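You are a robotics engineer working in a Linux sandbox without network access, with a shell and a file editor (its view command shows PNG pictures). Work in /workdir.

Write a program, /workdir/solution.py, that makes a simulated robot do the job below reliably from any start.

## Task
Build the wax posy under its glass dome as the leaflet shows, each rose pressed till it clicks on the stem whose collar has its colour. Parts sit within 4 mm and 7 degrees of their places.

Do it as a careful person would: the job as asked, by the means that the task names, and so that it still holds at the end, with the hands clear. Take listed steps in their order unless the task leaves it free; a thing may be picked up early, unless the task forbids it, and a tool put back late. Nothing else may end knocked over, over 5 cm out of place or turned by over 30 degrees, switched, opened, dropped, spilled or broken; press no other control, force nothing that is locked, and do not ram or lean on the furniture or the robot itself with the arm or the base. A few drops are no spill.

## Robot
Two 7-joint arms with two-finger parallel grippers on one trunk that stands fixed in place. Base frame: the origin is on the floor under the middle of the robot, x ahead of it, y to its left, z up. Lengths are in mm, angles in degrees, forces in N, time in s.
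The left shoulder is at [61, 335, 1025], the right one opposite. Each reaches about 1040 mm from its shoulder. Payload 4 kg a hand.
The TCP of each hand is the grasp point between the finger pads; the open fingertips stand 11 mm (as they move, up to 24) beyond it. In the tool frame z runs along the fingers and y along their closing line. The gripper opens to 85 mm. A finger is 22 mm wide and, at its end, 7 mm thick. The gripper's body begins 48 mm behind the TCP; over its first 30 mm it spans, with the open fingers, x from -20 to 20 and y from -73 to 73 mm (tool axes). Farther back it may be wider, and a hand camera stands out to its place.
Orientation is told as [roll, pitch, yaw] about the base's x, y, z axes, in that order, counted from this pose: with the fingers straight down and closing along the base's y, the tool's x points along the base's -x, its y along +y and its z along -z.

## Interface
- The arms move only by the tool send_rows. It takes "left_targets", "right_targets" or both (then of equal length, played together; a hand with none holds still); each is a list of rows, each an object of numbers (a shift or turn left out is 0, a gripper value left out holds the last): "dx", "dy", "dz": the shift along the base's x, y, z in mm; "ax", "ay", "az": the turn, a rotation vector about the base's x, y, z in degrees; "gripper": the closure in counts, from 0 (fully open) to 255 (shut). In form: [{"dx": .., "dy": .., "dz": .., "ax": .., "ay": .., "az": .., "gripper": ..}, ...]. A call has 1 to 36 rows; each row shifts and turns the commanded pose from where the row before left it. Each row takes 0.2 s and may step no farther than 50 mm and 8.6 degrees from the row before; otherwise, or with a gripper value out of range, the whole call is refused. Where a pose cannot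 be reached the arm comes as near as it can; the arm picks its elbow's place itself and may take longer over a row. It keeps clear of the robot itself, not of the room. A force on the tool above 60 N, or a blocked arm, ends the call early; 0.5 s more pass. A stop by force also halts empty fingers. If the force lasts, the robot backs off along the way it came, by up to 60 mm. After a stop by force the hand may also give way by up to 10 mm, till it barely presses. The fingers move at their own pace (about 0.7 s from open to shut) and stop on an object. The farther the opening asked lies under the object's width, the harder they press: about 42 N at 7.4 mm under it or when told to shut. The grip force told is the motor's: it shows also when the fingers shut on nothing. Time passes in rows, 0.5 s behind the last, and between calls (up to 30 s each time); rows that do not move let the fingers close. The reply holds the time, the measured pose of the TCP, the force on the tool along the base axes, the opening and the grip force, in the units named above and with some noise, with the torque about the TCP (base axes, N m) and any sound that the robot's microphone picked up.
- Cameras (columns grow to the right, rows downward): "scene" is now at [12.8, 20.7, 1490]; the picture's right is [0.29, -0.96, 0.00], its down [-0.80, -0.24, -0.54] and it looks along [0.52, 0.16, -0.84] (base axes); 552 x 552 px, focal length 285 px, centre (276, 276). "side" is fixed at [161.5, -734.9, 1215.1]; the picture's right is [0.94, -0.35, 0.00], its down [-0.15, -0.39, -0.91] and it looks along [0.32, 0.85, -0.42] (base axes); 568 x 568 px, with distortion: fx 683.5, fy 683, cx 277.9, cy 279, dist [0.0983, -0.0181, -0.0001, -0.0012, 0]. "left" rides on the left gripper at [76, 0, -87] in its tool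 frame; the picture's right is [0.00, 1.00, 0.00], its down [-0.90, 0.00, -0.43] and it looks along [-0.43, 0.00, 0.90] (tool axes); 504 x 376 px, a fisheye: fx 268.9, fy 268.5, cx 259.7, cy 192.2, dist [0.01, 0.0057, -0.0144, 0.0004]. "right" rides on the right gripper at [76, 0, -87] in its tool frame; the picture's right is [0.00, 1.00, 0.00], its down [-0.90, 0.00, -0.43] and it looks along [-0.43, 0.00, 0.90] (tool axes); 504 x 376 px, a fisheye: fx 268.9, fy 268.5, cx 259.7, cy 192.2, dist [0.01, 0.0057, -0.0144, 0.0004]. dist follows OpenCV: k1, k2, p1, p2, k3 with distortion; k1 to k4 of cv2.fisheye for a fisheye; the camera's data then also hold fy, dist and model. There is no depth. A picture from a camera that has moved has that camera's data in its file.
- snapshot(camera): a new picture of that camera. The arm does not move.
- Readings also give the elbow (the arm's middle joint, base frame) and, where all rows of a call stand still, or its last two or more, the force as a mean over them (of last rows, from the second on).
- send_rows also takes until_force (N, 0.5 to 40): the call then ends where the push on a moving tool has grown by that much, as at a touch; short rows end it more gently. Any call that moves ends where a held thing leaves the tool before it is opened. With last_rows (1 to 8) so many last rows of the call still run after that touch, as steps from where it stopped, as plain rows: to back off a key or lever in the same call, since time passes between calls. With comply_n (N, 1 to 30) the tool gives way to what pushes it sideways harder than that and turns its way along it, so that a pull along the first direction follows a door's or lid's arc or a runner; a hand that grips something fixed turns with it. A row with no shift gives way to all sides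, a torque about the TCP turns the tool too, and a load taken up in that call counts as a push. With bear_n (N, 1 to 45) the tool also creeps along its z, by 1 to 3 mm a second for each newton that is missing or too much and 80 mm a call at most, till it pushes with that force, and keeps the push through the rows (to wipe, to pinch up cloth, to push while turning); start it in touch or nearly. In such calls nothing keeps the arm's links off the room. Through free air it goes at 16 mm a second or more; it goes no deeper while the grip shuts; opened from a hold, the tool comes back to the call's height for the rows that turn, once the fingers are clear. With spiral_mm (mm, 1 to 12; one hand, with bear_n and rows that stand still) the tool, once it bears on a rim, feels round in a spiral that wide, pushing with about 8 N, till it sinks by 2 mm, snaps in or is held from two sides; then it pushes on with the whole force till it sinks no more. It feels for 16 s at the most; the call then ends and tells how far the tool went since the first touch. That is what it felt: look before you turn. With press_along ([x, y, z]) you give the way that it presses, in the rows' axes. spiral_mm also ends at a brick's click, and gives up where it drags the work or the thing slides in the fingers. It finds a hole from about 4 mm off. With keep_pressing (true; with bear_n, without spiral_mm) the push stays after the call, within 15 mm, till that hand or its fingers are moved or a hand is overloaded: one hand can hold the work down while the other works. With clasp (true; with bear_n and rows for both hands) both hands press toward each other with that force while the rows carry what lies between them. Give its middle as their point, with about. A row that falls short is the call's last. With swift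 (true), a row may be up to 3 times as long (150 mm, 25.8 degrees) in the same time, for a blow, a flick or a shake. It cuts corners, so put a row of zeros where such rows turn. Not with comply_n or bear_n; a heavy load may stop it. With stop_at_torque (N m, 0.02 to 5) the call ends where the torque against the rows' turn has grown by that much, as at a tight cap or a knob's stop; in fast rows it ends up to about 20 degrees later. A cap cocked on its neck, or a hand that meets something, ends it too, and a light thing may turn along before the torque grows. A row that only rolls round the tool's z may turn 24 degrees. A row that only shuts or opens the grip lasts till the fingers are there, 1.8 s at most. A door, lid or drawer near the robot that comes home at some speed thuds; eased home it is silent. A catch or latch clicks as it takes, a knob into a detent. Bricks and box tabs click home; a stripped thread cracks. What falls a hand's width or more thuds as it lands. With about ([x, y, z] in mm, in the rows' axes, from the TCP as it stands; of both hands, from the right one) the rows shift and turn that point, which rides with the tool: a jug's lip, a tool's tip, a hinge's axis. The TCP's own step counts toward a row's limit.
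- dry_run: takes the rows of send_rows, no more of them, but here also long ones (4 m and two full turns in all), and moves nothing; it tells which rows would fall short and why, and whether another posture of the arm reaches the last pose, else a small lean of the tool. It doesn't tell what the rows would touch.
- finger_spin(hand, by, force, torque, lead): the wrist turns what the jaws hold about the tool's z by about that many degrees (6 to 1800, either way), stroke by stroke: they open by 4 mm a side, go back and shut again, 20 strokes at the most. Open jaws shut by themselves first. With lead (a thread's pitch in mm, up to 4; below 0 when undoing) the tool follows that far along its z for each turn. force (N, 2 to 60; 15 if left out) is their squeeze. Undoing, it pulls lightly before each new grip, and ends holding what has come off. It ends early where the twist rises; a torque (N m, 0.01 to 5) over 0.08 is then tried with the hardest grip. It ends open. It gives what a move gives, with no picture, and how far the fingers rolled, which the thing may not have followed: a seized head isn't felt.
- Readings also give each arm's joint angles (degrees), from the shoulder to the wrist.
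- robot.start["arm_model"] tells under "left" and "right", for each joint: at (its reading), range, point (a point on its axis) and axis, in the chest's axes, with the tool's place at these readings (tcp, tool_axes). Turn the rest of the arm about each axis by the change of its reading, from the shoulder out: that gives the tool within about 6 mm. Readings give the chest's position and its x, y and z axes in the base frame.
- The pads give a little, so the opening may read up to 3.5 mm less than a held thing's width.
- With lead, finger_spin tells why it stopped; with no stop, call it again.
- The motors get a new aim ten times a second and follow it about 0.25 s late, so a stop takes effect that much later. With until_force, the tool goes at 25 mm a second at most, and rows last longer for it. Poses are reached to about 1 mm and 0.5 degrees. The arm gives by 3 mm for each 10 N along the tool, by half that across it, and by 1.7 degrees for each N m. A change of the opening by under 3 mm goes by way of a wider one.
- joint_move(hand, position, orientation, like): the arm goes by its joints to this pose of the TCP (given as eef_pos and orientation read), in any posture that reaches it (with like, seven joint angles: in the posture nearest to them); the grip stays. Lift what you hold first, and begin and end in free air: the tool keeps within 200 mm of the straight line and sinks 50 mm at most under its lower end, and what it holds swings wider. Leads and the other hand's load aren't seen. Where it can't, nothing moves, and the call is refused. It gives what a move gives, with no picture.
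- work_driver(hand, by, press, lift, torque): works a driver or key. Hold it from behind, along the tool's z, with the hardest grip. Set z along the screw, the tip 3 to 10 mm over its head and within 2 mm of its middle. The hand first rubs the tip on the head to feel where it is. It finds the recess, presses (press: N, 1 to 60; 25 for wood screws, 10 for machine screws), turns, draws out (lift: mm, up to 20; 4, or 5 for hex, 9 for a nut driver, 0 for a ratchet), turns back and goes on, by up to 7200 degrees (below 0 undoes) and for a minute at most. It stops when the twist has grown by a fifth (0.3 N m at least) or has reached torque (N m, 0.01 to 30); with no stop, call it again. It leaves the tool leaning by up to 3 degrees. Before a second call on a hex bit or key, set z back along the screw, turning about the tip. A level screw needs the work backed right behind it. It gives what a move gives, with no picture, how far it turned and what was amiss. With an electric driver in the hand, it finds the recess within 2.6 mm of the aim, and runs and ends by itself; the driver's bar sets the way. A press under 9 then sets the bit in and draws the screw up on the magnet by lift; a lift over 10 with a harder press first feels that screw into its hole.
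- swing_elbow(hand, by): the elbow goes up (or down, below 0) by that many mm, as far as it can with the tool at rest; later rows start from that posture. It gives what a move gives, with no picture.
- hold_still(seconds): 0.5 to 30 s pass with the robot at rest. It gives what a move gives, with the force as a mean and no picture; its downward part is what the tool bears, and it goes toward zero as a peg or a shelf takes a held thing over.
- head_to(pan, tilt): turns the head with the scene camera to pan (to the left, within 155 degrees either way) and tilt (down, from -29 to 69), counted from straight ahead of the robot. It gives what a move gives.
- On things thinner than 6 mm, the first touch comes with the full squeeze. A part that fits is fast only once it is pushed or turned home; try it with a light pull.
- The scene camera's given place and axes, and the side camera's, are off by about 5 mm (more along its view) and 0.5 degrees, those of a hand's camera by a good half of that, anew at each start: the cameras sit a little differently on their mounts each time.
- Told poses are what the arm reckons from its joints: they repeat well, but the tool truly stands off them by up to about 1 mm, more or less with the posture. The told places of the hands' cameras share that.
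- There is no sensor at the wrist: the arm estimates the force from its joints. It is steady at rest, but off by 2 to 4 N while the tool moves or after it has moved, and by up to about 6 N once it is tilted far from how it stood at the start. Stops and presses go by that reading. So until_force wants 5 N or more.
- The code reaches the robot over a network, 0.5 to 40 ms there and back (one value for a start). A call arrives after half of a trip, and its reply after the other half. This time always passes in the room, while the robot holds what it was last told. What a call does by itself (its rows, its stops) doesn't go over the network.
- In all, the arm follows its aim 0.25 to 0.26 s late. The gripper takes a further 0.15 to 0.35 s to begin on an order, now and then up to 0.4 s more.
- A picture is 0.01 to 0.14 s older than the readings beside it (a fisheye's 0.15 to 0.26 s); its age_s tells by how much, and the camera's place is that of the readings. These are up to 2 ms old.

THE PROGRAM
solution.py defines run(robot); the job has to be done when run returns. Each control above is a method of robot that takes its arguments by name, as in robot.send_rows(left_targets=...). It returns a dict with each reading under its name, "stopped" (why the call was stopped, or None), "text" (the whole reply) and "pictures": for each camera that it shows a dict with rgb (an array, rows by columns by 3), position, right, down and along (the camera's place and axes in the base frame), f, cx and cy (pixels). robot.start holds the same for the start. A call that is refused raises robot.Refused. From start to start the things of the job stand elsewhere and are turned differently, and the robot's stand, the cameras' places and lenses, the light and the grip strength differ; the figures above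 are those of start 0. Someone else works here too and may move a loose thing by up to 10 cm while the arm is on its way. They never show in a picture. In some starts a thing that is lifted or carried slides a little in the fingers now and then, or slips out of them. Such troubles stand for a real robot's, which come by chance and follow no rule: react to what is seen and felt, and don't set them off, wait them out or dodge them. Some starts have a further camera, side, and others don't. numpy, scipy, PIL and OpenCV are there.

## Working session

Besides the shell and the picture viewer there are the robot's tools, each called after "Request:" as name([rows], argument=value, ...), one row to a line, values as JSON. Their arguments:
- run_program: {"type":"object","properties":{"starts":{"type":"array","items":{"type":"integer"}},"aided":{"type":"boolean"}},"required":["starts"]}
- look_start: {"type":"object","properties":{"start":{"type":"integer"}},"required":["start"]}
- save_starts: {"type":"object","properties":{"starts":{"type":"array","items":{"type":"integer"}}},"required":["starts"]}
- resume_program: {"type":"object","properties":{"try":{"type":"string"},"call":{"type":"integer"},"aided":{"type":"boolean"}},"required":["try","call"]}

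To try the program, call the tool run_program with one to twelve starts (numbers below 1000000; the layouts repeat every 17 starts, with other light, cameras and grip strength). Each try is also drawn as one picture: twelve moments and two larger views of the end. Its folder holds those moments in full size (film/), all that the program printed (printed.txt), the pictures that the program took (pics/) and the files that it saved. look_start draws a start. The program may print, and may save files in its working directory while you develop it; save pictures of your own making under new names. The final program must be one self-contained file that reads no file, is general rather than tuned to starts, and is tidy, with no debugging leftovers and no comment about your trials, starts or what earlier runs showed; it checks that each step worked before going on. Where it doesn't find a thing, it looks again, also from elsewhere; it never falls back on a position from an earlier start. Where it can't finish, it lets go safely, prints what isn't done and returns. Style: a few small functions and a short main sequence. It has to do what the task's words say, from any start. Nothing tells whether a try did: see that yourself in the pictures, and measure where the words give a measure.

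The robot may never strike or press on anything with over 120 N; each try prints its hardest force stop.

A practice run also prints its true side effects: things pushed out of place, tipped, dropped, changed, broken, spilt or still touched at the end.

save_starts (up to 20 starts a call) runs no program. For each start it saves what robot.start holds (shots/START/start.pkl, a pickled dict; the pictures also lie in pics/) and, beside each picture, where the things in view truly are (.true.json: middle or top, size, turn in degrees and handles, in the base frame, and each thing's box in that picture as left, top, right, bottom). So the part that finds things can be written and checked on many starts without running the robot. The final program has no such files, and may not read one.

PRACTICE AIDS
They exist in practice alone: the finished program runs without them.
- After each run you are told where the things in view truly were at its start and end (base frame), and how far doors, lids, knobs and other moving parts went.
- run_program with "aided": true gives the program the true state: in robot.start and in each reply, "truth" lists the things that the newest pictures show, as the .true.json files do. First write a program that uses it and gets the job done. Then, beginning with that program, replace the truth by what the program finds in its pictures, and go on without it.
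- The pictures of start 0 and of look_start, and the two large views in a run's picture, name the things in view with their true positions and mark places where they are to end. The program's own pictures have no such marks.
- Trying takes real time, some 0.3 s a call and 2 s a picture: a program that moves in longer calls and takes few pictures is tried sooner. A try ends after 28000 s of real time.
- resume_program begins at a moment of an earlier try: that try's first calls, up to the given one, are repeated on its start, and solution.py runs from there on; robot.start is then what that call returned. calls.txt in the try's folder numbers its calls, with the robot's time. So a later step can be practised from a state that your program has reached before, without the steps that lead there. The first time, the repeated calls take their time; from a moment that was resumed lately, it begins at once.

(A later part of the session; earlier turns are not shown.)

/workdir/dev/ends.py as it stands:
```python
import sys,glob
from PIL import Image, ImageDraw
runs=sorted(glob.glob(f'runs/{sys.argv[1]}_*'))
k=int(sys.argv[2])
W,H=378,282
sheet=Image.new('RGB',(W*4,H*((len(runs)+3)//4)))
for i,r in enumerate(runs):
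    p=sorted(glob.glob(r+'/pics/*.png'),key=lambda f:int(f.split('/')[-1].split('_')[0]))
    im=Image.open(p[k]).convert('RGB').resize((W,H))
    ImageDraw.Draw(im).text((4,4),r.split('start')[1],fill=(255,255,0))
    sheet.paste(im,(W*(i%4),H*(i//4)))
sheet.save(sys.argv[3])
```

View /workdir/pics/ends_c.png

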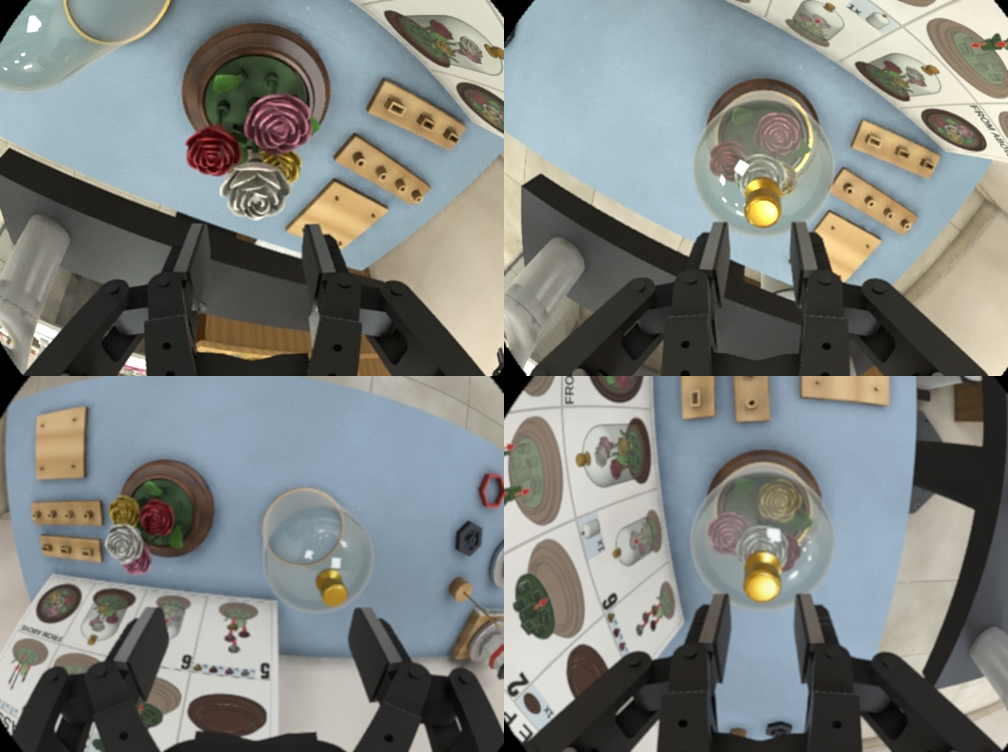

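Request:
run_program(starts=[434046,177976,849035,888272,80314,154775,688610,688084,495764,141332,147504,2155])

```text
start 434046: the program ran to its end; ended at 813 s after 756 calls; force stops 0; side effects: none; picture: runs/030_start434046/film.png
truly, at the start (base frame, mm): green stem holder middle [419.0, 199.0, 756.0], turned -180.0 degrees; short stem middle [560.0, -85.0, 771.0], turned -90.0 degrees; medium stem middle [560.0, -165.0, 777.0], turned -90.0 degrees; long stem middle [560.0, -125.0, 784.0], turned -90.0 degrees; tall stem middle [560.0, -205.0, 798.0], turned -90.0 degrees; wax leaf middle [611.0, -275.0, 743.0], turned -132.0 degrees; wax leaf middle [643.0, -228.0, 743.0], turned 21.0 degrees; wax leaf middle [431.0, 93.0, 743.0], turned -15.0 degrees; glass dome middle [570.0, 217.0, 831.0], turned 164.0 degrees; yellow wax rose middle [454.0, -274.0, 757.0], turned 13.0 degrees; red wax rose middle [459.0, -190.0, 767.0], turned 50.0 degrees; pink wax rose middle [418.0, -34.0, 757.0], turned -164.0 degrees; white wax rose middle [377.0, -159.0, 757.0], turned 8.0 degrees; walnut base middle [550.0, 50.0, 753.0], turned -90.0 degrees; leaflet middle [739.0, 38.0, 888.0], turned -91.0 degrees; rose rest middle [459.0, -172.0, 749.0], turned -98.0 degrees
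truly, at the end (base frame, mm): green stem holder middle [550.0, 50.0, 774.0], turned 149.0 degrees; short stem middle [535.0, 25.0, 785.0], turned -107.0 degrees; medium stem middle [536.0, 74.0, 791.0], turned 119.0 degrees; long stem middle [579.0, 49.0, 798.0], turned -121.0 degrees; tall stem middle [550.0, 50.0, 812.0], turned -105.0 degrees; wax leaf middle [570.0, 15.0, 787.0], turned -151.0 degrees; wax leaf middle [510.0, 50.0, 787.0], turned 89.0 degrees; wax leaf middle [570.0, 84.0, 787.0], turned -31.0 degrees; glass dome middle [551.0, 51.0, 849.0], turned 164.0 degrees; yellow wax rose middle [534.0, 27.0, 815.0], turned -18.0 degrees; red wax rose middle [536.0, 74.0, 828.0], turned -130.0 degrees; pink wax rose middle [579.0, 49.0, 841.0], turned 135.0 degrees; white wax rose middle [550.0, 50.0, 870.0], turned 83.0 degrees; red collar middle [430.0, 570.0, 747.0], turned -76.0 degrees; black centring cap middle [525.0, 545.0, 748.0], turned -99.0 degrees; brass wick pin middle [620.0, 567.0, 807.0], turned -90.0 degrees
The posy stands under its dome.

start 177976: the program ran to its end; ended at 904 s after 844 calls; force stops 0; side effects: none; picture: runs/030_start177976/film.png
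truly, at the start (base frame, mm): green stem holder middle [446.0, 239.0, 756.0], turned 47.0 degrees; short stem middle [614.0, -61.0, 771.0], turned -90.0 degrees; medium stem middle [614.0, -141.0, 777.0], turned -90.0 degrees; long stem middle [614.0, -101.0, 784.0], turned -90.0 degrees; tall stem middle [615.0, -181.0, 798.0], turned -90.0 degrees; wax leaf middle [470.0, 35.0, 743.0], turned 117.0 degrees; wax leaf middle [478.0, 141.0, 743.0], turned -11.0 degrees; wax leaf middle [809.0, -286.0, 740.0], turned -174.0 degrees; glass dome middle [629.0, 332.0, 831.0], turned -141.0 degrees; yellow wax rose middle [464.0, -110.0, 767.0], turned 133.0 degrees; red wax rose middle [535.0, -249.0, 757.0], turned -126.0 degrees; pink wax rose middle [601.0, -262.0, 757.0], turned 174.0 degrees; white wax rose middle [679.0, -256.0, 757.0], turned -69.0 degrees; rose rest middle [518.0, -132.0, 749.0], turned -92.0 degrees; stem rest middle [614.0, -121.0, 752.0], turned -90.0 degrees; leaf rest middle [675.0, -135.0, 751.0], turned -90.0 degrees
truly, at the end (base frame, mm): green stem holder middle [600.0, 49.0, 774.0], turned 33.0 degrees; short stem middle [587.0, 24.0, 785.0], turned -73.0 degrees; medium stem middle [585.0, 74.0, 791.0], turned -102.0 degrees; long stem middle [629.0, 49.0, 798.0], turned -86.0 degrees; tall stem middle [601.0, 49.0, 812.0], turned -27.0 degrees; wax leaf middle [622.0, 16.0, 787.0], turned -147.0 degrees; wax leaf middle [618.0, 85.0, 787.0], turned -27.0 degrees; wax leaf middle [561.0, 47.0, 787.0], turned 93.0 degrees; glass dome middle [600.0, 50.0, 849.0], turned 158.0 degrees; yellow wax rose middle [587.0, 24.0, 815.0], turned -62.0 degrees; red wax rose middle [585.0, 74.0, 828.0], turned 84.0 degrees; pink wax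 rose middle [628.0, 47.0, 841.0], turned -140.0 degrees; white wax rose middle [603.0, 49.0, 870.0], turned -9.0 degrees; red collar middle [480.0, 570.0, 747.0], turned -76.0 degrees; black centring cap middle [575.0, 545.0, 748.0], turned -99.0 degrees; brass wick pin middle [670.0, 567.0, 807.0], turned -90.0 degrees
The posy stands under its dome.

start 849035: the program ran to its end; ended at 1151 s after 1052 calls; force stops 0; side effects: none; picture: runs/030_start849035/film.png
truly, at the start (base frame, mm): green stem holder middle [372.0, 193.0, 756.0], turned -99.0 degrees; short stem middle [464.0, -64.0, 771.0], turned -97.0 degrees; medium stem middle [454.0, -143.0, 777.0], turned -97.0 degrees; long stem middle [459.0, -104.0, 784.0], turned -97.0 degrees; tall stem middle [449.0, -183.0, 798.0], turned -97.0 degrees; wax leaf middle [486.0, -256.0, 743.0], turned 74.0 degrees; wax leaf middle [648.0, -267.0, 743.0], turned -118.0 degrees; wax leaf middle [392.0, -212.0, 743.0], turned 7.0 degrees; glass dome middle [455.0, 348.0, 831.0], turned -127.0 degrees; yellow wax rose middle [298.0, -244.0, 757.0], turned 100.0 degrees; red wax rose middle [332.0, -27.0, 757.0], turned 130.0 degrees; pink wax rose middle [333.0, -171.0, 767.0], turned 85.0 degrees; white wax rose middle [317.0, 48.0, 757.0], turned -129.0 degrees; leaflet middle [639.0, 3.0, 888.0], turned -91.0 degrees; walnut base middle [450.0, 50.0, 753.0], turned -90.0 degrees; stem rest middle [456.0, -124.0, 752.0], turned -97.0 degrees
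truly, at the end (base frame, mm): green stem holder middle [451.0, 51.0, 774.0], turned -91.0 degrees; short stem middle [436.0, 26.0, 785.0], turned -112.0 degrees; medium stem middle [437.0, 75.0, 792.0], turned -112.0 degrees; long stem middle [480.0, 51.0, 798.0], turned -59.0 degrees; tall stem middle [451.0, 51.0, 812.0], turned -82.0 degrees; wax leaf middle [470.0, 16.0, 787.0], turned -151.0 degrees; wax leaf middle [411.0, 51.0, 787.0], turned 89.0 degrees; glass dome middle [450.0, 50.0, 849.0], turned -127.0 degrees; yellow wax rose middle [436.0, 26.0, 815.0], turned -81.0 degrees; red wax rose middle [437.0, 73.0, 828.0], turned -20.0 degrees; pink wax rose middle [481.0, 51.0, 841.0], turned 24.0 degrees; white wax rose middle [451.0, 52.0, 870.0], turned 141.0 degrees; brass wick pin middle [520.0, 567.0, 807.0], turned -90.0 degrees; black centring cap middle [425.0, 545.0, 748.0], turned -99.0 degrees; red collar middle [330.0, 570.0, 747.0], turned -76.0 degrees; pin block middle [520.0, 565.0, 753.0], turned -90.0 degrees
Looking round again, as the holder is no longer held.
The posy stands under its dome.

start 888272: the program ran to its end; ended at 1161 s after 1045 calls; force stops 0; side effects: none; picture: runs/030_start888272/film.png
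truly, at the start (base frame, mm): green stem holder middle [323.0, 362.0, 756.0], turned 96.0 degrees; short stem middle [470.0, -16.0, 771.0], turned -90.0 degrees; medium stem middle [470.0, -96.0, 777.0], turned -90.0 degrees; long stem middle [470.0, -56.0, 784.0], turned -90.0 degrees; tall stem middle [470.0, -136.0, 798.0], turned -90.0 degrees; wax leaf middle [316.0, 248.0, 743.0], turned 44.0 degrees; wax leaf middle [372.0, 18.0, 743.0], turned 15.0 degrees; wax leaf middle [505.0, -190.0, 743.0], turned 36.0 degrees; glass dome middle [464.0, 315.0, 831.0], turned -100.0 degrees; yellow wax rose middle [381.0, -187.0, 757.0], turned 43.0 degrees; red wax rose middle [285.0, -204.0, 757.0], turned 50.0 degrees; pink wax rose middle [377.0, -87.0, 767.0], turned 60.0 degrees; white wax rose middle [309.0, 29.0, 757.0], turned 118.0 degrees; leaf rest middle [525.0, -85.0, 751.0], turned -90.0 degrees; stem rest middle [470.0, -76.0, 752.0], turned -90.0 degrees; rose rest middle [361.0, -87.0, 749.0], turned -90.0 degrees
truly, at the end (base frame, mm): green stem holder middle [450.0, 100.0, 774.0], turned 29.0 degrees; short stem middle [436.0, 76.0, 785.0], turned -121.0 degrees; medium stem middle [437.0, 126.0, 792.0], turned -120.0 degrees; long stem middle [479.0, 100.0, 798.0], turned -62.0 degrees; tall stem middle [450.0, 101.0, 812.0], turned -76.0 degrees; wax leaf middle [411.0, 101.0, 787.0], turned 89.0 degrees; wax leaf middle [469.0, 65.0, 787.0], turned -151.0 degrees; wax leaf middle [471.0, 134.0, 787.0], turned -31.0 degrees; glass dome middle [450.0, 101.0, 849.0], turned -101.0 degrees; yellow wax rose middle [436.0, 76.0, 815.0], turned -121.0 degrees; red wax rose middle [439.0, 128.0, 828.0], turned 98.0 degrees; pink wax rose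 middle [479.0, 100.0, 841.0], turned -7.0 degrees; white wax rose middle [450.0, 102.0, 870.0], turned 43.0 degrees; brass wick pin middle [520.0, 617.0, 807.0], turned -90.0 degrees; black centring cap middle [425.0, 595.0, 748.0], turned -99.0 degrees; red collar middle [330.0, 620.0, 747.0], turned -76.0 degrees
Looking round again, as the left arm was stopped: stopped in row 4 (left hand): the held thing left the tool; the commanded pose is now the measured one.
Looking round again, as the left arm was stopped: stopped in row 7 (left hand): the held thing left the tool; the commanded pose is now the measured one.
The posy stands under its dome.

start 80314: the program ran to its end; ended at 1124 s after 979 calls; force stops 0; side effects: none; picture: runs/030_start80314/film.png
truly, at the start (base frame, mm): green stem holder middle [329.0, 318.0, 756.0], turned 56.0 degrees; short stem middle [456.0, -70.0, 771.0], turned -95.0 degrees; medium stem middle [449.0, -149.0, 777.0], turned -95.0 degrees; long stem middle [452.0, -109.0, 784.0], turned -95.0 degrees; tall stem middle [446.0, -189.0, 798.0], turned -95.0 degrees; wax leaf middle [533.0, -234.0, 743.0], turned 120.0 degrees; wax leaf middle [431.0, -257.0, 743.0], turned -145.0 degrees; wax leaf middle [509.0, -108.0, 748.0], turned 95.0 degrees; glass dome middle [478.0, 236.0, 831.0], turned -96.0 degrees; yellow wax rose middle [342.0, -272.0, 757.0], turned -20.0 degrees; red wax rose middle [330.0, 154.0, 757.0], turned 149.0 degrees; pink wax rose middle [488.0, -264.0, 757.0], turned -105.0 degrees; white wax rose middle [329.0, 54.0, 757.0], turned 146.0 degrees; leaf rest middle [525.0, -135.0, 751.0], turned -90.0 degrees; stem rest middle [451.0, -129.0, 752.0], turned -95.0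 degrees; leaflet middle [630.0, 59.0, 888.0], turned -90.0 degrees
truly, at the end (base frame, mm): green stem holder middle [451.0, 50.0, 774.0], turned 30.0 degrees; short stem middle [436.0, 25.0, 785.0], turned -125.0 degrees; medium stem middle [436.0, 76.0, 792.0], turned -126.0 degrees; long stem middle [479.0, 51.0, 798.0], turned -79.0 degrees; tall stem middle [450.0, 49.0, 812.0], turned -79.0 degrees; wax leaf middle [411.0, 50.0, 787.0], turned 90.0 degrees; wax leaf middle [471.0, 16.0, 787.0], turned -150.0 degrees; wax leaf middle [471.0, 84.0, 787.0], turned -30.0 degrees; glass dome middle [450.0, 51.0, 849.0], turned -96.0 degrees; yellow wax rose middle [436.0, 25.0, 815.0], turned 160.0 degrees; red wax rose middle [437.0, 78.0, 828.0], turned -25.0 degrees; pink wax rose middle [477.0, 54.0, 841.0], turned -29.0 degrees; white wax rose middle [449.0, 48.0, 870.0], turned -174.0 degrees; brass wick pin middle [520.0, 567.0, 807.0], turned -90.0 degrees; black centring cap middle [425.0, 545.0, 748.0], turned -99.0 degrees; red collar middle [330.0, 570.0, 747.0], turned -76.0 degrees
Looking round again, as the leaf is no longer held.
The posy stands under its dome.

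start 154775: the program ran to its end; ended at 1018 s after 909 calls; force stops 0; side effects: none; picture: runs/030_start154775/film.png
truly, at the start (base frame, mm): green stem holder middle [343.0, 327.0, 756.0], turned 86.0 degrees; short stem middle [449.0, -34.0, 771.0], turned -90.0 degrees; medium stem middle [449.0, -114.0, 777.0], turned -90.0 degrees; long stem middle [449.0, -74.0, 784.0], turned -90.0 degrees; tall stem middle [449.0, -154.0, 798.0], turned -90.0 degrees; wax leaf middle [289.0, 96.0, 743.0], turned 116.0 degrees; wax leaf middle [514.0, -75.0, 755.0], turned 12.0 degrees; wax leaf middle [591.0, -215.0, 743.0], turned 114.0 degrees; glass dome middle [494.0, 271.0, 831.0], turned -96.0 degrees; yellow wax rose middle [270.0, -1.0, 757.0], turned -105.0 degrees; red wax rose middle [338.0, 21.0, 757.0], turned -9.0 degrees; pink wax rose middle [429.0, -220.0, 757.0], turned 0.0 degrees; white wax rose middle [312.0, -196.0, 757.0], turned -42.0 degrees; stem rest middle [449.0, -94.0, 752.0], turned -90.0 degrees; leaflet middle [634.0, 70.0, 888.0], turned -90.0 degrees; rose rest middle [350.0, -90.0, 749.0], turned -90.0 degrees
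truly, at the end (base frame, mm): green stem holder middle [450.0, 99.0, 774.0], turned 29.0 degrees; short stem middle [435.0, 75.0, 785.0], turned -47.0 degrees; medium stem middle [435.0, 124.0, 792.0], turned 119.0 degrees; long stem middle [479.0, 99.0, 798.0], turned -105.0 degrees; tall stem middle [450.0, 100.0, 812.0], turned -92.0 degrees; wax leaf middle [410.0, 100.0, 787.0], turned 89.0 degrees; wax leaf middle [471.0, 134.0, 787.0], turned -31.0 degrees; wax leaf middle [470.0, 65.0, 787.0], turned -151.0 degrees; glass dome middle [450.0, 101.0, 849.0], turned -99.0 degrees; yellow wax rose middle [434.0, 77.0, 815.0], turned 167.0 degrees; red wax rose middle [433.0, 124.0, 828.0], turned 159.0 degrees; pink wax rose middle [479.0, 99.0, 841.0], turned 75.0 degrees; white wax rose middle [451.0, 102.0, 870.0], turned 48.0 degrees; brass wick pin middle [520.0, 617.0, 807.0], turned -90.0 degrees; black centring cap middle [425.0, 595.0, 748.0], turned -99.0 degrees; red collar middle [330.0, 620.0, 747.0], turned -76.0 degrees
Looking round again, as the left arm was stopped: stopped in row 6 (left hand): the held thing left the tool; the commanded pose is now the measured one.
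The posy stands under its dome.

start 688610: the program ran to its end; ended at 931 s after 799 calls; force stops 0; side effects: none; picture: runs/030_start688610/film.png
truly, at the start (base frame, mm): green stem holder middle [361.0, 39.0, 756.0], turned -2.0 degrees; short stem middle [512.0, -86.0, 771.0], turned -88.0 degrees; medium stem middle [516.0, -166.0, 777.0], turned -88.0 degrees; long stem middle [514.0, -126.0, 784.0], turned -88.0 degrees; tall stem middle [517.0, -206.0, 798.0], turned -88.0 degrees; wax leaf middle [436.0, -57.0, 743.0], turned 92.0 degrees; wax leaf middle [450.0, -256.0, 743.0], turned 53.0 degrees; wax leaf middle [618.0, -95.0, 752.0], turned 35.0 degrees; glass dome middle [504.0, 285.0, 831.0], turned -94.0 degrees; yellow wax rose middle [409.0, -253.0, 757.0], turned 108.0 degrees; red wax rose middle [325.0, -203.0, 757.0], turned 9.0 degrees; pink wax rose middle [539.0, -274.0, 757.0], turned -163.0 degrees; white wax rose middle [337.0, -110.0, 757.0], turned 139.0 degrees; walnut base middle [500.0, 50.0, 753.0], turned -90.0 degrees; leaflet middle [686.0, 34.0, 888.0], turned -90.0 degrees; rose rest middle [400.0, -140.0, 749.0], turned -90.0 degrees
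truly, at the end (base frame, mm): green stem holder middle [499.0, 50.0, 774.0], turned -89.0 degrees; short stem middle [485.0, 24.0, 785.0], turned -132.0 degrees; medium stem middle [484.0, 74.0, 791.0], turned 108.0 degrees; long stem middle [528.0, 50.0, 798.0], turned -102.0 degrees; tall stem middle [499.0, 50.0, 812.0], turned -84.0 degrees; wax leaf middle [519.0, 16.0, 787.0], turned -149.0 degrees; wax leaf middle [459.0, 49.0, 787.0], turned 91.0 degrees; wax leaf middle [518.0, 84.0, 787.0], turned -29.0 degrees; glass dome middle [501.0, 50.0, 849.0], turned -94.0 degrees; yellow wax rose middle [485.0, 24.0, 815.0], turned 47.0 degrees; red wax rose middle [484.0, 74.0, 828.0], turned 144.0 degrees; pink wax rose middle [529.0, 50.0, 841.0], turned -103.0 degrees; white wax rose middle [499.0, 50.0, 870.0], turned -132.0 degrees; red collar middle [380.0, 570.0, 747.0], turned -76.0 degrees; brass wick pin middle [570.0, 567.0, 807.0], turned -90.0 degrees; black centring cap middle [475.0, 545.0, 748.0], turned -99.0 degrees
The posy stands under its dome.

start 688084: the program ran to its end; ended at 984 s after 863 calls; force stops 0; side effects: none; picture: runs/030_start688084/film.png
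truly, at the start (base frame, mm): green stem holder middle [400.0, 187.0, 756.0], turned 69.0 degrees; short stem middle [562.0, -76.0, 771.0], turned -88.0 degrees; medium stem middle [565.0, -156.0, 777.0], turned -88.0 degrees; long stem middle [563.0, -116.0, 784.0], turned -88.0 degrees; tall stem middle [566.0, -196.0, 798.0], turned -88.0 degrees; wax leaf middle [657.0, -46.0, 743.0], turned -65.0 degrees; wax leaf middle [651.0, -100.0, 748.0], turned -28.0 degrees; wax leaf middle [623.0, -219.0, 747.0], turned 17.0 degrees; glass dome middle [558.0, 248.0, 831.0], turned 105.0 degrees; yellow wax rose middle [551.0, -274.0, 757.0], turned 39.0 degrees; red wax rose middle [454.0, -241.0, 757.0], turned 2.0 degrees; pink wax rose middle [390.0, -43.0, 757.0], turned 89.0 degrees; white wax rose middle [490.0, -67.0, 754.0], turned 39.0 degrees; walnut base middle [550.0, 50.0, 753.0], turned -90.0 degrees; rose rest middle [450.0, -140.0, 749.0], turned -90.0 degrees; leaflet middle [738.0, 18.0, 888.0], turned -89.0 degrees
truly, at the end (base frame, mm): green stem holder middle [550.0, 51.0, 774.0], turned 31.0 degrees; short stem middle [535.0, 26.0, 785.0], turned -43.0 degrees; medium stem middle [536.0, 75.0, 792.0], turned 92.0 degrees; long stem middle [580.0, 50.0, 798.0], turned -104.0 degrees; tall stem middle [550.0, 51.0, 812.0], turned -102.0 degrees; wax leaf middle [569.0, 86.0, 787.0], turned -29.0 degrees; wax leaf middle [510.0, 51.0, 787.0], turned 91.0 degrees; wax leaf middle [570.0, 17.0, 787.0], turned -149.0 degrees; glass dome middle [549.0, 50.0, 849.0], turned 105.0 degrees; yellow wax rose middle [534.0, 28.0, 815.0], turned 39.0 degrees; red wax rose middle [537.0, 74.0, 828.0], turned -177.0 degrees; pink wax rose middle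 [581.0, 48.0, 841.0], turned 119.0 degrees; white wax rose middle [550.0, 51.0, 870.0], turned 68.0 degrees; red collar middle [430.0, 570.0, 747.0], turned -76.0 degrees; black centring cap middle [525.0, 545.0, 748.0], turned -99.0 degrees; brass wick pin middle [620.0, 567.0, 807.0], turned -90.0 degrees
The posy stands under its dome.

start 495764: the program ran to its end; ended at 1195 s after 998 calls; force stops 0; side effects: none; picture: runs/030_start495764/film.png
truly, at the start (base frame, mm): green stem holder middle [429.0, 107.0, 756.0], turned 166.0 degrees; short stem middle [610.0, -85.0, 771.0], turned -90.0 degrees; medium stem middle [610.0, -165.0, 777.0], turned -90.0 degrees; long stem middle [610.0, -125.0, 784.0], turned -90.0 degrees; tall stem middle [610.0, -205.0, 798.0], turned -90.0 degrees; wax leaf middle [704.0, -230.0, 743.0], turned 97.0 degrees; wax leaf middle [806.0, -267.0, 743.0], turned -154.0 degrees; wax leaf middle [707.0, -265.0, 743.0], turned -81.0 degrees; glass dome middle [613.0, 248.0, 831.0], turned 23.0 degrees; yellow wax rose middle [445.0, 9.0, 757.0], turned -135.0 degrees; red wax rose middle [436.0, -232.0, 757.0], turned 68.0 degrees; pink wax rose middle [443.0, -128.0, 767.0], turned 166.0 degrees; white wax rose middle [507.0, -247.0, 757.0], turned 11.0 degrees; walnut base middle [600.0, 50.0, 753.0], turned -90.0 degrees; rose rest middle [495.0, -136.0, 749.0], turned -91.0 degrees; leaflet middle [787.0, 41.0, 888.0], turned -89.0 degrees
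truly, at the end (base frame, mm): green stem holder middle [600.0, 50.0, 774.0], turned 155.0 degrees; short stem middle [588.0, 24.0, 785.0], turned -86.0 degrees; medium stem middle [583.0, 72.0, 792.0], turned 107.0 degrees; long stem middle [629.0, 53.0, 798.0], turned -114.0 degrees; tall stem middle [600.0, 50.0, 812.0], turned -100.0 degrees; wax leaf middle [560.0, 46.0, 787.0], turned 95.0 degrees; wax leaf middle [623.0, 17.0, 787.0], turned -145.0 degrees; wax leaf middle [616.0, 86.0, 787.0], turned -25.0 degrees; glass dome middle [600.0, 52.0, 849.0], turned -37.0 degrees; yellow wax rose middle [588.0, 24.0, 815.0], turned -165.0 degrees; red wax rose middle [582.0, 70.0, 828.0], turned -108.0 degrees; pink wax rose middle [629.0, 53.0, 841.0], turned -149.0 degrees; white wax rose middle [600.0, 50.0, 870.0], turned 86.0 degrees; red collar middle [480.0, 570.0, 747.0], turned -76.0 degrees; black centring cap middle [575.0, 545.0, 748.0], turned -99.0 degrees; brass wick pin middle [670.0, 567.0, 807.0], turned -90.0 degrees
Looking round again, as the leaf is no longer held.
The posy stands under its dome.

start 141332: the program ran to its end; ended at 950 s after 860 calls; force stops 0; side effects: none; picture: runs/030_start141332/film.png
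truly, at the start (base frame, mm): green stem holder middle [426.0, 131.0, 756.0], turned -89.0 degrees; short stem middle [539.0, -176.0, 771.0], turned -84.0 degrees; medium stem middle [548.0, -255.0, 777.0], turned -84.0 degrees; long stem middle [544.0, -215.0, 784.0], turned -84.0 degrees; tall stem middle [553.0, -295.0, 798.0], turned -84.0 degrees; wax leaf middle [416.0, -66.0, 743.0], turned 124.0 degrees; wax leaf middle [440.0, -370.0, 743.0], turned -136.0 degrees; wax leaf middle [508.0, -367.0, 743.0], turned -105.0 degrees; glass dome middle [598.0, 110.0, 831.0], turned 89.0 degrees; yellow wax rose middle [396.0, 39.0, 757.0], turned -102.0 degrees; red wax rose middle [395.0, -111.0, 757.0], turned 159.0 degrees; pink wax rose middle [455.0, -250.0, 767.0], turned -76.0 degrees; white wax rose middle [472.0, -174.0, 757.0], turned -48.0 degrees; rose rest middle [429.0, -242.0, 749.0], turned -88.0 degrees; walnut base middle [550.0, -50.0, 753.0], turned -90.0 degrees; stem rest middle [546.0, -235.0, 752.0], turned -84.0 degrees
truly, at the end (base frame, mm): green stem holder middle [550.0, -49.0, 774.0], turned -88.0 degrees; short stem middle [536.0, -74.0, 785.0], turned -52.0 degrees; medium stem middle [533.0, -25.0, 792.0], turned 99.0 degrees; long stem middle [580.0, -46.0, 798.0], turned -97.0 degrees; tall stem middle [550.0, -48.0, 812.0], turned -81.0 degrees; wax leaf middle [568.0, -14.0, 787.0], turned -28.0 degrees; wax leaf middle [571.0, -83.0, 787.0], turned -148.0 degrees; wax leaf middle [510.0, -50.0, 787.0], turned 92.0 degrees; glass dome middle [551.0, -49.0, 849.0], turned 29.0 degrees; yellow wax rose middle [536.0, -74.0, 815.0], turned -89.0 degrees; red wax rose middle [531.0, -25.0, 828.0], turned 54.0 degrees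; pink wax rose middle [581.0, -44.0, 841.0], turned 59.0 degrees; white wax rose middle [549.0, -47.0, 870.0], turned -33.0 degrees; red collar middle [430.0, 470.0, 747.0], turned -76.0 degrees; mould foot middle [550.0, 590.0, 754.0], turned -90.0 degrees; black centring cap middle [525.0, 445.0, 748.0], turned -99.0 degrees
The posy stands under its dome.

start 147504: the program ran to its end; ended at 789 s after 740 calls; force stops 0; side effects: none; picture: runs/030_start147504/film.png
truly, at the start (base frame, mm): green stem holder middle [343.0, 192.0, 756.0], turned -85.0 degrees; short stem middle [460.0, -85.0, 771.0], turned -90.0 degrees; medium stem middle [460.0, -165.0, 777.0], turned -90.0 degrees; long stem middle [460.0, -125.0, 784.0], turned -90.0 degrees; tall stem middle [460.0, -205.0, 798.0], turned -90.0 degrees; wax leaf middle [415.0, 175.0, 743.0], turned 115.0 degrees; wax leaf middle [486.0, 184.0, 743.0], turned -20.0 degrees; wax leaf middle [633.0, -220.0, 743.0], turned 1.0 degrees; glass dome middle [473.0, 384.0, 831.0], turned -143.0 degrees; yellow wax rose middle [285.0, -120.0, 755.0], turned 161.0 degrees; red wax rose middle [374.0, -62.0, 757.0], turned 85.0 degrees; pink wax rose middle [351.0, -246.0, 757.0], turned -122.0 degrees; white wax rose middle [312.0, 68.0, 757.0], turned -93.0 degrees; leaflet middle [629.0, 57.0, 888.0], turned -89.0 degrees; leaf rest middle [525.0, -135.0, 751.0], turned -90.0 degrees; stem rest middle [460.0, -145.0, 752.0], turned -90.0 degrees
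truly, at the end (base frame, mm): green stem holder middle [449.0, 50.0, 774.0], turned -89.0 degrees; short stem middle [435.0, 24.0, 785.0], turned -120.0 degrees; medium stem middle [434.0, 74.0, 791.0], turned 121.0 degrees; long stem middle [479.0, 51.0, 798.0], turned -103.0 degrees; tall stem middle [450.0, 50.0, 812.0], turned -87.0 degrees; wax leaf middle [409.0, 49.0, 787.0], turned 91.0 degrees; wax leaf middle [469.0, 84.0, 787.0], turned -29.0 degrees; wax leaf middle [470.0, 15.0, 787.0], turned -149.0 degrees; glass dome middle [450.0, 50.0, 849.0], turned -143.0 degrees; yellow wax rose middle [435.0, 24.0, 815.0], turned 31.0 degrees; red wax rose middle [434.0, 74.0, 828.0], turned -50.0 degrees; pink wax rose middle [480.0, 54.0, 841.0], turned 150.0 degrees; white wax rose middle [451.0, 51.0, 870.0], turned 176.0 degrees; brass wick pin middle [520.0, 567.0, 807.0], turned -90.0 degrees; black centring cap middle [425.0, 545.0, 748.0], turned -99.0 degrees; red collar middle [330.0, 570.0, 747.0], turned -76.0 degrees
The posy stands under its dome.

start 2155: the program ran to its end; ended at 926 s after 858 calls; force stops 0; side effects: none; picture: runs/030_start2155/film.png
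truly, at the start (base frame, mm): green stem holder middle [297.0, 162.0, 756.0], turned 55.0 degrees; short stem middle [461.0, -126.0, 771.0], turned -95.0 degrees; medium stem middle [455.0, -206.0, 777.0], turned -95.0 degrees; long stem middle [458.0, -166.0, 784.0], turned -95.0 degrees; tall stem middle [452.0, -246.0, 798.0], turned -95.0 degrees; wax leaf middle [417.0, -323.0, 743.0], turned -87.0 degrees; wax leaf middle [302.0, 69.0, 743.0], turned 68.0 degrees; wax leaf middle [515.0, -127.0, 748.0], turned 86.0 degrees; glass dome middle [459.0, 285.0, 831.0], turned -99.0 degrees; yellow wax rose middle [275.0, -206.0, 757.0], turned -18.0 degrees; red wax rose middle [341.0, -297.0, 757.0], turned 114.0 degrees; pink wax rose middle [305.0, -111.0, 757.0], turned -88.0 degrees; white wax rose middle [313.0, -35.0, 757.0], turned 49.0 degrees; leaflet middle [635.0, -22.0, 888.0], turned -92.0 degrees; leaf rest middle [531.0, -194.0, 751.0], turned -89.0 degrees; stem rest middle [457.0, -186.0, 752.0], turned -95.0 degrees
truly, at the end (base frame, mm): green stem holder middle [449.0, 0.0, 774.0], turned 30.0 degrees; short stem middle [435.0, -25.0, 785.0], turned -120.0 degrees; medium stem middle [436.0, 25.0, 792.0], turned -109.0 degrees; long stem middle [478.0, 1.0, 798.0], turned -79.0 degrees; tall stem middle [449.0, 0.0, 812.0], turned -93.0 degrees; wax leaf middle [470.0, -35.0, 787.0], turned -150.0 degrees; wax leaf middle [410.0, 0.0, 787.0], turned 90.0 degrees; wax leaf middle [469.0, 34.0, 787.0], turned -30.0 degrees; glass dome middle [450.0, 1.0, 849.0], turned -100.0 degrees; yellow wax rose middle [435.0, -25.0, 815.0], turned 174.0 degrees; red wax rose middle [438.0, 25.0, 828.0], turned -142.0 degrees; pink wax rose middle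 [478.0, 4.0, 841.0], turned -13.0 degrees; white wax rose middle [449.0, 0.0, 870.0], turned 79.0 degrees; black centring cap middle [425.0, 495.0, 748.0], turned -99.0 degrees; red collar middle [330.0, 520.0, 747.0], turned -76.0 degrees; mould foot middle [450.0, 640.0, 754.0], turned -90.0 degrees
Looking round again, as the leaf is no longer held.
The posy stands under its dome.
```

```bash
cd /workdir; python3 dev/ends.py 030 -6 pics/ends_b.png; cat dev/hook.py; ls runs/026_start694144; cat dev/yaw.py
```

```text
# ======================================================== development hooks
import pickle, sys, time, traceback, inspect as inspect_
MAX_MISHAPS, MAX_T, STOP_AT, P_DROP = 6, 2600, None, 0.15
_run = run
def run(robot):
    LOG, F, S = [], open('trace.txt', 'w'), dict(t=0., truth=[], W=None, n=0)
    np.set_printoptions(suppress=True, linewidth=220, precision=1)
    G = globals()
    def note(*a): print('%6.1f' % S['t'], *a, file=F, flush=True)
    def six(T): return np.r_[T[:3, 3], rotvec(T[:3, :3])]
    def where(): return '<'.join([f.function for f in inspect_.stack(0)[2:9] if f.function not in ('w', 'run', '<genexpr>', '<lambda>')][:3])
    NAMES = {'base': 'walnut base', 'holder': 'green stem holder', 'leaf': 'wax leaf', 'dome': 'glass dome', 'yellow stem': 'short stem', 'red stem': 'medium stem', 'pink stem': 'long stem', 'white stem': 'tall stem', **{c + ' rose': c + ' wax rose' for c in STEMS}}
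    def err(part, T):
        if T is None: return 'None'
        c = apply(T, (0, 6, 24) if part.name == 'leaf' else (0, 0, part.corners[:, 2].max() / 2))
        s = 'at %s tilt %.0f' % (c, angle(T[:3, 2], UP)) + (' yaw %.0f' % heading(T[:3, 0]) if part.name in ('leaf', 'holder') else '')
        tr = [t for t in S['truth'] if t['name'] == NAMES[part.name]]
        if tr:
            t = min(tr, key=lambda t: np.linalg.norm(c - t['centre'])); s += ' ERR %s true tilt %s yaw %s' % (c - t['centre'], t['tilt'], t['yaw'])
        return s
    class Spy:
        Refused, start = robot.Refused, robot.start
        def __getattr__(self, name):
            def call(**k):
                if S['t'] > MAX_T or S['n'] > MAX_MISHAPS: raise KeyboardInterrupt
                try: r = getattr(robot, name)(**k)
                except robot.Refused as e: note('   REFUSED', name, str(e)[:400], str(k)[:200]); raise
                if name == 'joint_move': note('   joint_move', r['text'][:200].replace('\n', ' | '))
                S['t'] = r.get('clock', S['t'])
                if r.get('truth') is not None and name == 'snapshot': S['truth'] = r['truth']
                if name == 'snapshot': S['pic'] = r['pictures'][k['camera']]
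                if name == 'dry_run' and 'every row is in reach' not in r['text']: note('   dry', r['text'][:300].replace('\n', ' | '))
                if name == 'send_rows':
                    x = {a: b for a, b in r.items() if not a.startswith(('left_', 'right_', 'chest', 'head', 'stops so far', 'left joints', 'right joints')) and a not in ('clock', 'text', 'pictures', 'truth') and b}
                    if x: note('   reply', str(x)[:400])
                    S['last'] = r
                    for a, b in k.items():
                        if a.endswith('_targets') and b == [{'dz': -2.5}]: S.setdefault('z', []).append((r[a[:-7] + 'eef_pos'][2], r[a[:-7] + 'ft_force'][2]))
                if name == 'swing_elbow': note('   elbow', round(k['by']))
                return r
            return call
    def wrap_(owner, name, after, before=None):
        f = getattr(owner, name) if owner else G[name]
        def w(*a, **k):
            pre = before(*a, **k) if before else None
            t0 = time.process_time(); r = f(*a, **k); S['cpu'] = time.process_time() - t0; after(r, pre, *a, **k); return r
        setattr(owner, name, w) if owner else G.__setitem__(name, w)
    def looked(v, pre, arm):
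        v.n = len(LOG); W = S['W']
        LOG.append(dict(tag=where(), cam=arm.side, pic=S['pic'], pose=arm.pose, opening=arm.opening, truth=S['truth'], mount=arm.mount, t=S['t'], table=arm.table_colour,
                        part=arm.part and W.parts.index(arm.part), hold=arm.hold, poses=[p.pose for p in W.parts], done=[p.done for p in W.parts]))
        if 'sweep' not in where() or arm.joints[1] < 5: note('  look', v.n, where(), arm.course(arm.pose), 'j', np.int32(arm.joints))
    wrap_(Arm, 'look', looked)
    wrap_(World, '__init__', lambda r, p, w, *a: S.__setitem__('W', w))
    def surveyed(r, p, W):
        S['truth'] = [t for l in LOG[-10:] for t in l['truth']]
        note('SURVEY table %.1f' % W.table.height, 'mounts', [six(a.mount) for a in W.arms], 'cpu %.0f' % S['cpu'])
        for q in W.parts:
            if not q.done: note('    ', q.name, '%.2f' % q.score, 'ODD' if q.doubtful else '', err(q, q.pose))
    wrap_(None, 'survey', surveyed)
    def dump(W, parts):
        S['k'] = S.get('k', 0) + 1
        import gzip
        pickle.dump(dict(table=W.table.__dict__, poses=[p.pose for p in W.parts], done=[p.done for p in W.parts], arms=[a.pose for a in W.arms], joints=[a.joints for a in W.arms], busy=W.arms.index(W.busy), truth=S['truth']), gzip.open('choose%d.pkl' % S['k'], 'wb', 1))
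        if parts[0].name == STOP_AT: raise KeyboardInterrupt
    wrap_(None, 'choose', lambda *a: None, dump)
    wrap_(None, 'choose', lambda p, _, W, parts: note('PLAN', S['k'], p.part.name, p.arm.side, 'direct' if p.direct else 'ROUGH', 'cost %.1f' % p.cost, p.arm.course(p.hand), 'open %.0f' % p.opening, 'lean %.0f' % angle(-p.hand[:3, 2], p.part.pose[:3, 2]), 'cpu %.1f' % S['cpu']))
    wrap_(None, 'settle', lambda r, p, *a, **k: S.__setitem__('score', r[0]))
    wrap_(None, 'still_there', lambda r, pre, W, part, view: note('  still', r, 'score %.2f/%.2f' % (S['score'], part.score), 'moved', apply(part.pose, part.mark) - apply(pre, part.mark), err(part, part.pose)), lambda W, part, view: part.pose)
    wrap_(None, 'inspect', lambda r, pre, W, part: note('INSPECT', part.name, 'score %.2f' % part.score, err(part, part.pose), 'cpu %.0f' % S['cpu']))
    wrap_(None, 'has_slid', lambda r, pre, arm, view: note('  slid', r, 'share %.2f' % S['shares'][-1], apply(S['T'], arm.part.grip) - apply(arm.hold, arm.part.grip), rotvec(S['T'][:3, :3] @ arm.hold[:3, :3].T), err(arm.part, view.hand @ arm.hold)))
    wrap_(None, 'take', lambda r, p, W, plan: note('  take', r, 'opening', plan.arm.opening, 'F', S['last'].get(plan.arm.side + '_ft_force')))
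    def fitted_(r, p, *a, **k): S.setdefault('shares', []).append(r[1]); S['shares'] = S['shares'][-9:]; S['T'] = r[0]
    wrap_(None, 'fit', fitted_)
    wrap_(None, 'measure_hold', lambda r, pre, arm, view: note('  hold', 'share %.2f' % max(S['shares']), 'moved', apply(arm.hold, arm.part.grip) - apply(pre, arm.part.grip), rotvec(arm.hold[:3, :3] @ pre[:3, :3].T), err(arm.part, view.hand @ arm.hold)), lambda arm, view: arm.hold)
    wrap_(Part, 'refresh', lambda r, pre, part, views: note('  refresh', part.name, 'share %.2f' % S['shares'][-1], 'presence %.2f' % presence(part, part.pose, views), 'moved', part.pose[:3, 3] - pre[:3, 3], err(part, part.pose)), lambda part, views: part.pose)
    wrap_(None, 'feel_down', lambda r, pre, arm, hand, *a: note('  feel left %.1f of %d' % (r, arm.part.depth), 'xy', arm.pose[:2, 3] - hand[:2, 3], 'snap' * arm.part.clicked, 'steps', -np.diff([pre] + [z for z, f in S['z']]), 'Fz', np.int32([f for z, f in S['z']][-3:])), lambda arm, *a: S.__setitem__('z', []) or arm.pose[2, 3])
    wrap_(Arm, 'touch', lambda r, pre, arm, T: r > 1.5 and note('  touch left %.1f' % r))
    wrap_(None, 'lay_down', lambda r, pre, W, arm: note('  laid down', arm.course(arm.pose)))
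    wrap_(Mishap, '__init__', lambda r, p, e, text: S.__setitem__('n', S['n'] + 1) or note('MISHAP', text, where(), S['W'].busy and (S['W'].busy.course(S['W'].busy.pose), np.int32(S['W'].busy.joints))))
    rng = np.random.default_rng(int(abs(sum(robot.start['left_eef_pos']) + sum(robot.start['right_joint angles'])) * 10))
    def drop(arm, what):
        note('INJECT', what, arm.part.name, arm.course(arm.pose)); arm.part.drop = None
        arm.grip(arm.opening + 14); arm.grip(0)
    def before_put(W, arm):
        p = arm.part
        if not hasattr(p, 'drop'): p.drop = p.name != 'dome' and rng.random() < P_DROP and int(rng.uniform(3, 32))
    wrap_(None, 'put', lambda *a: None, before_put)
    send_ = Arm.send
    def send(arm, rows):
        n = getattr(arm.part, 'drop', None)
        if n and n <= len(rows): send_(arm, rows[:n]); drop(arm, 'carry')
        elif n: arm.part.drop -= len(rows)
        send_(arm, rows)
    Arm.send = send
    try:
        _run(Spy())
    except KeyboardInterrupt:
        print('ABORTED')
    except Exception:
        note(traceback.format_exc()); print(traceback.format_exc()[-600:])
    finally:
        print('t=%.0f' % S['t']); pickle.dump(LOG, open('log.pkl', 'wb'))
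calls.txt
choose1.pkl
choose10.pkl
choose11.pkl
choose12.pkl
choose13.pkl
choose14.pkl
choose15.pkl
choose2.pkl
choose3.pkl
choose4.pkl
choose5.pkl
choose6.pkl
choose7.pkl
choose8.pkl
choose9.pkl
film
film.png
log.pkl
pics
printed.txt
solution.py
trace.txt
import glob,re,sys
for f in sorted(sum((glob.glob('/workdir/runs/%s*/trace.txt'%a) for a in sys.argv[1:]),[])):
    out=[]; last=None; part=''
    for l in open(f):
        m=re.search(r'PLAN \d+ ([a-z ]+?) (left|right)',l)
        if m: part=m[1]
        if 'INJECT' in l: part+='!'
        m=re.search(r'^\s*([\d.]+) +refresh holder .* yaw (\S+) ERR .* yaw (\S+)',l)
        if m:
            y=round((float(m[3])-30+60)%120-60); e=round((float(m[2])+60)%120-60)
            if last is None or abs(y-last)>=2: out.append('%s:%s %d(%d)'%(m[1][:-2],part,y,e)); last=y
    print(f.split('/')[-2],'; '.join(out)[:200],'| end',y)
```

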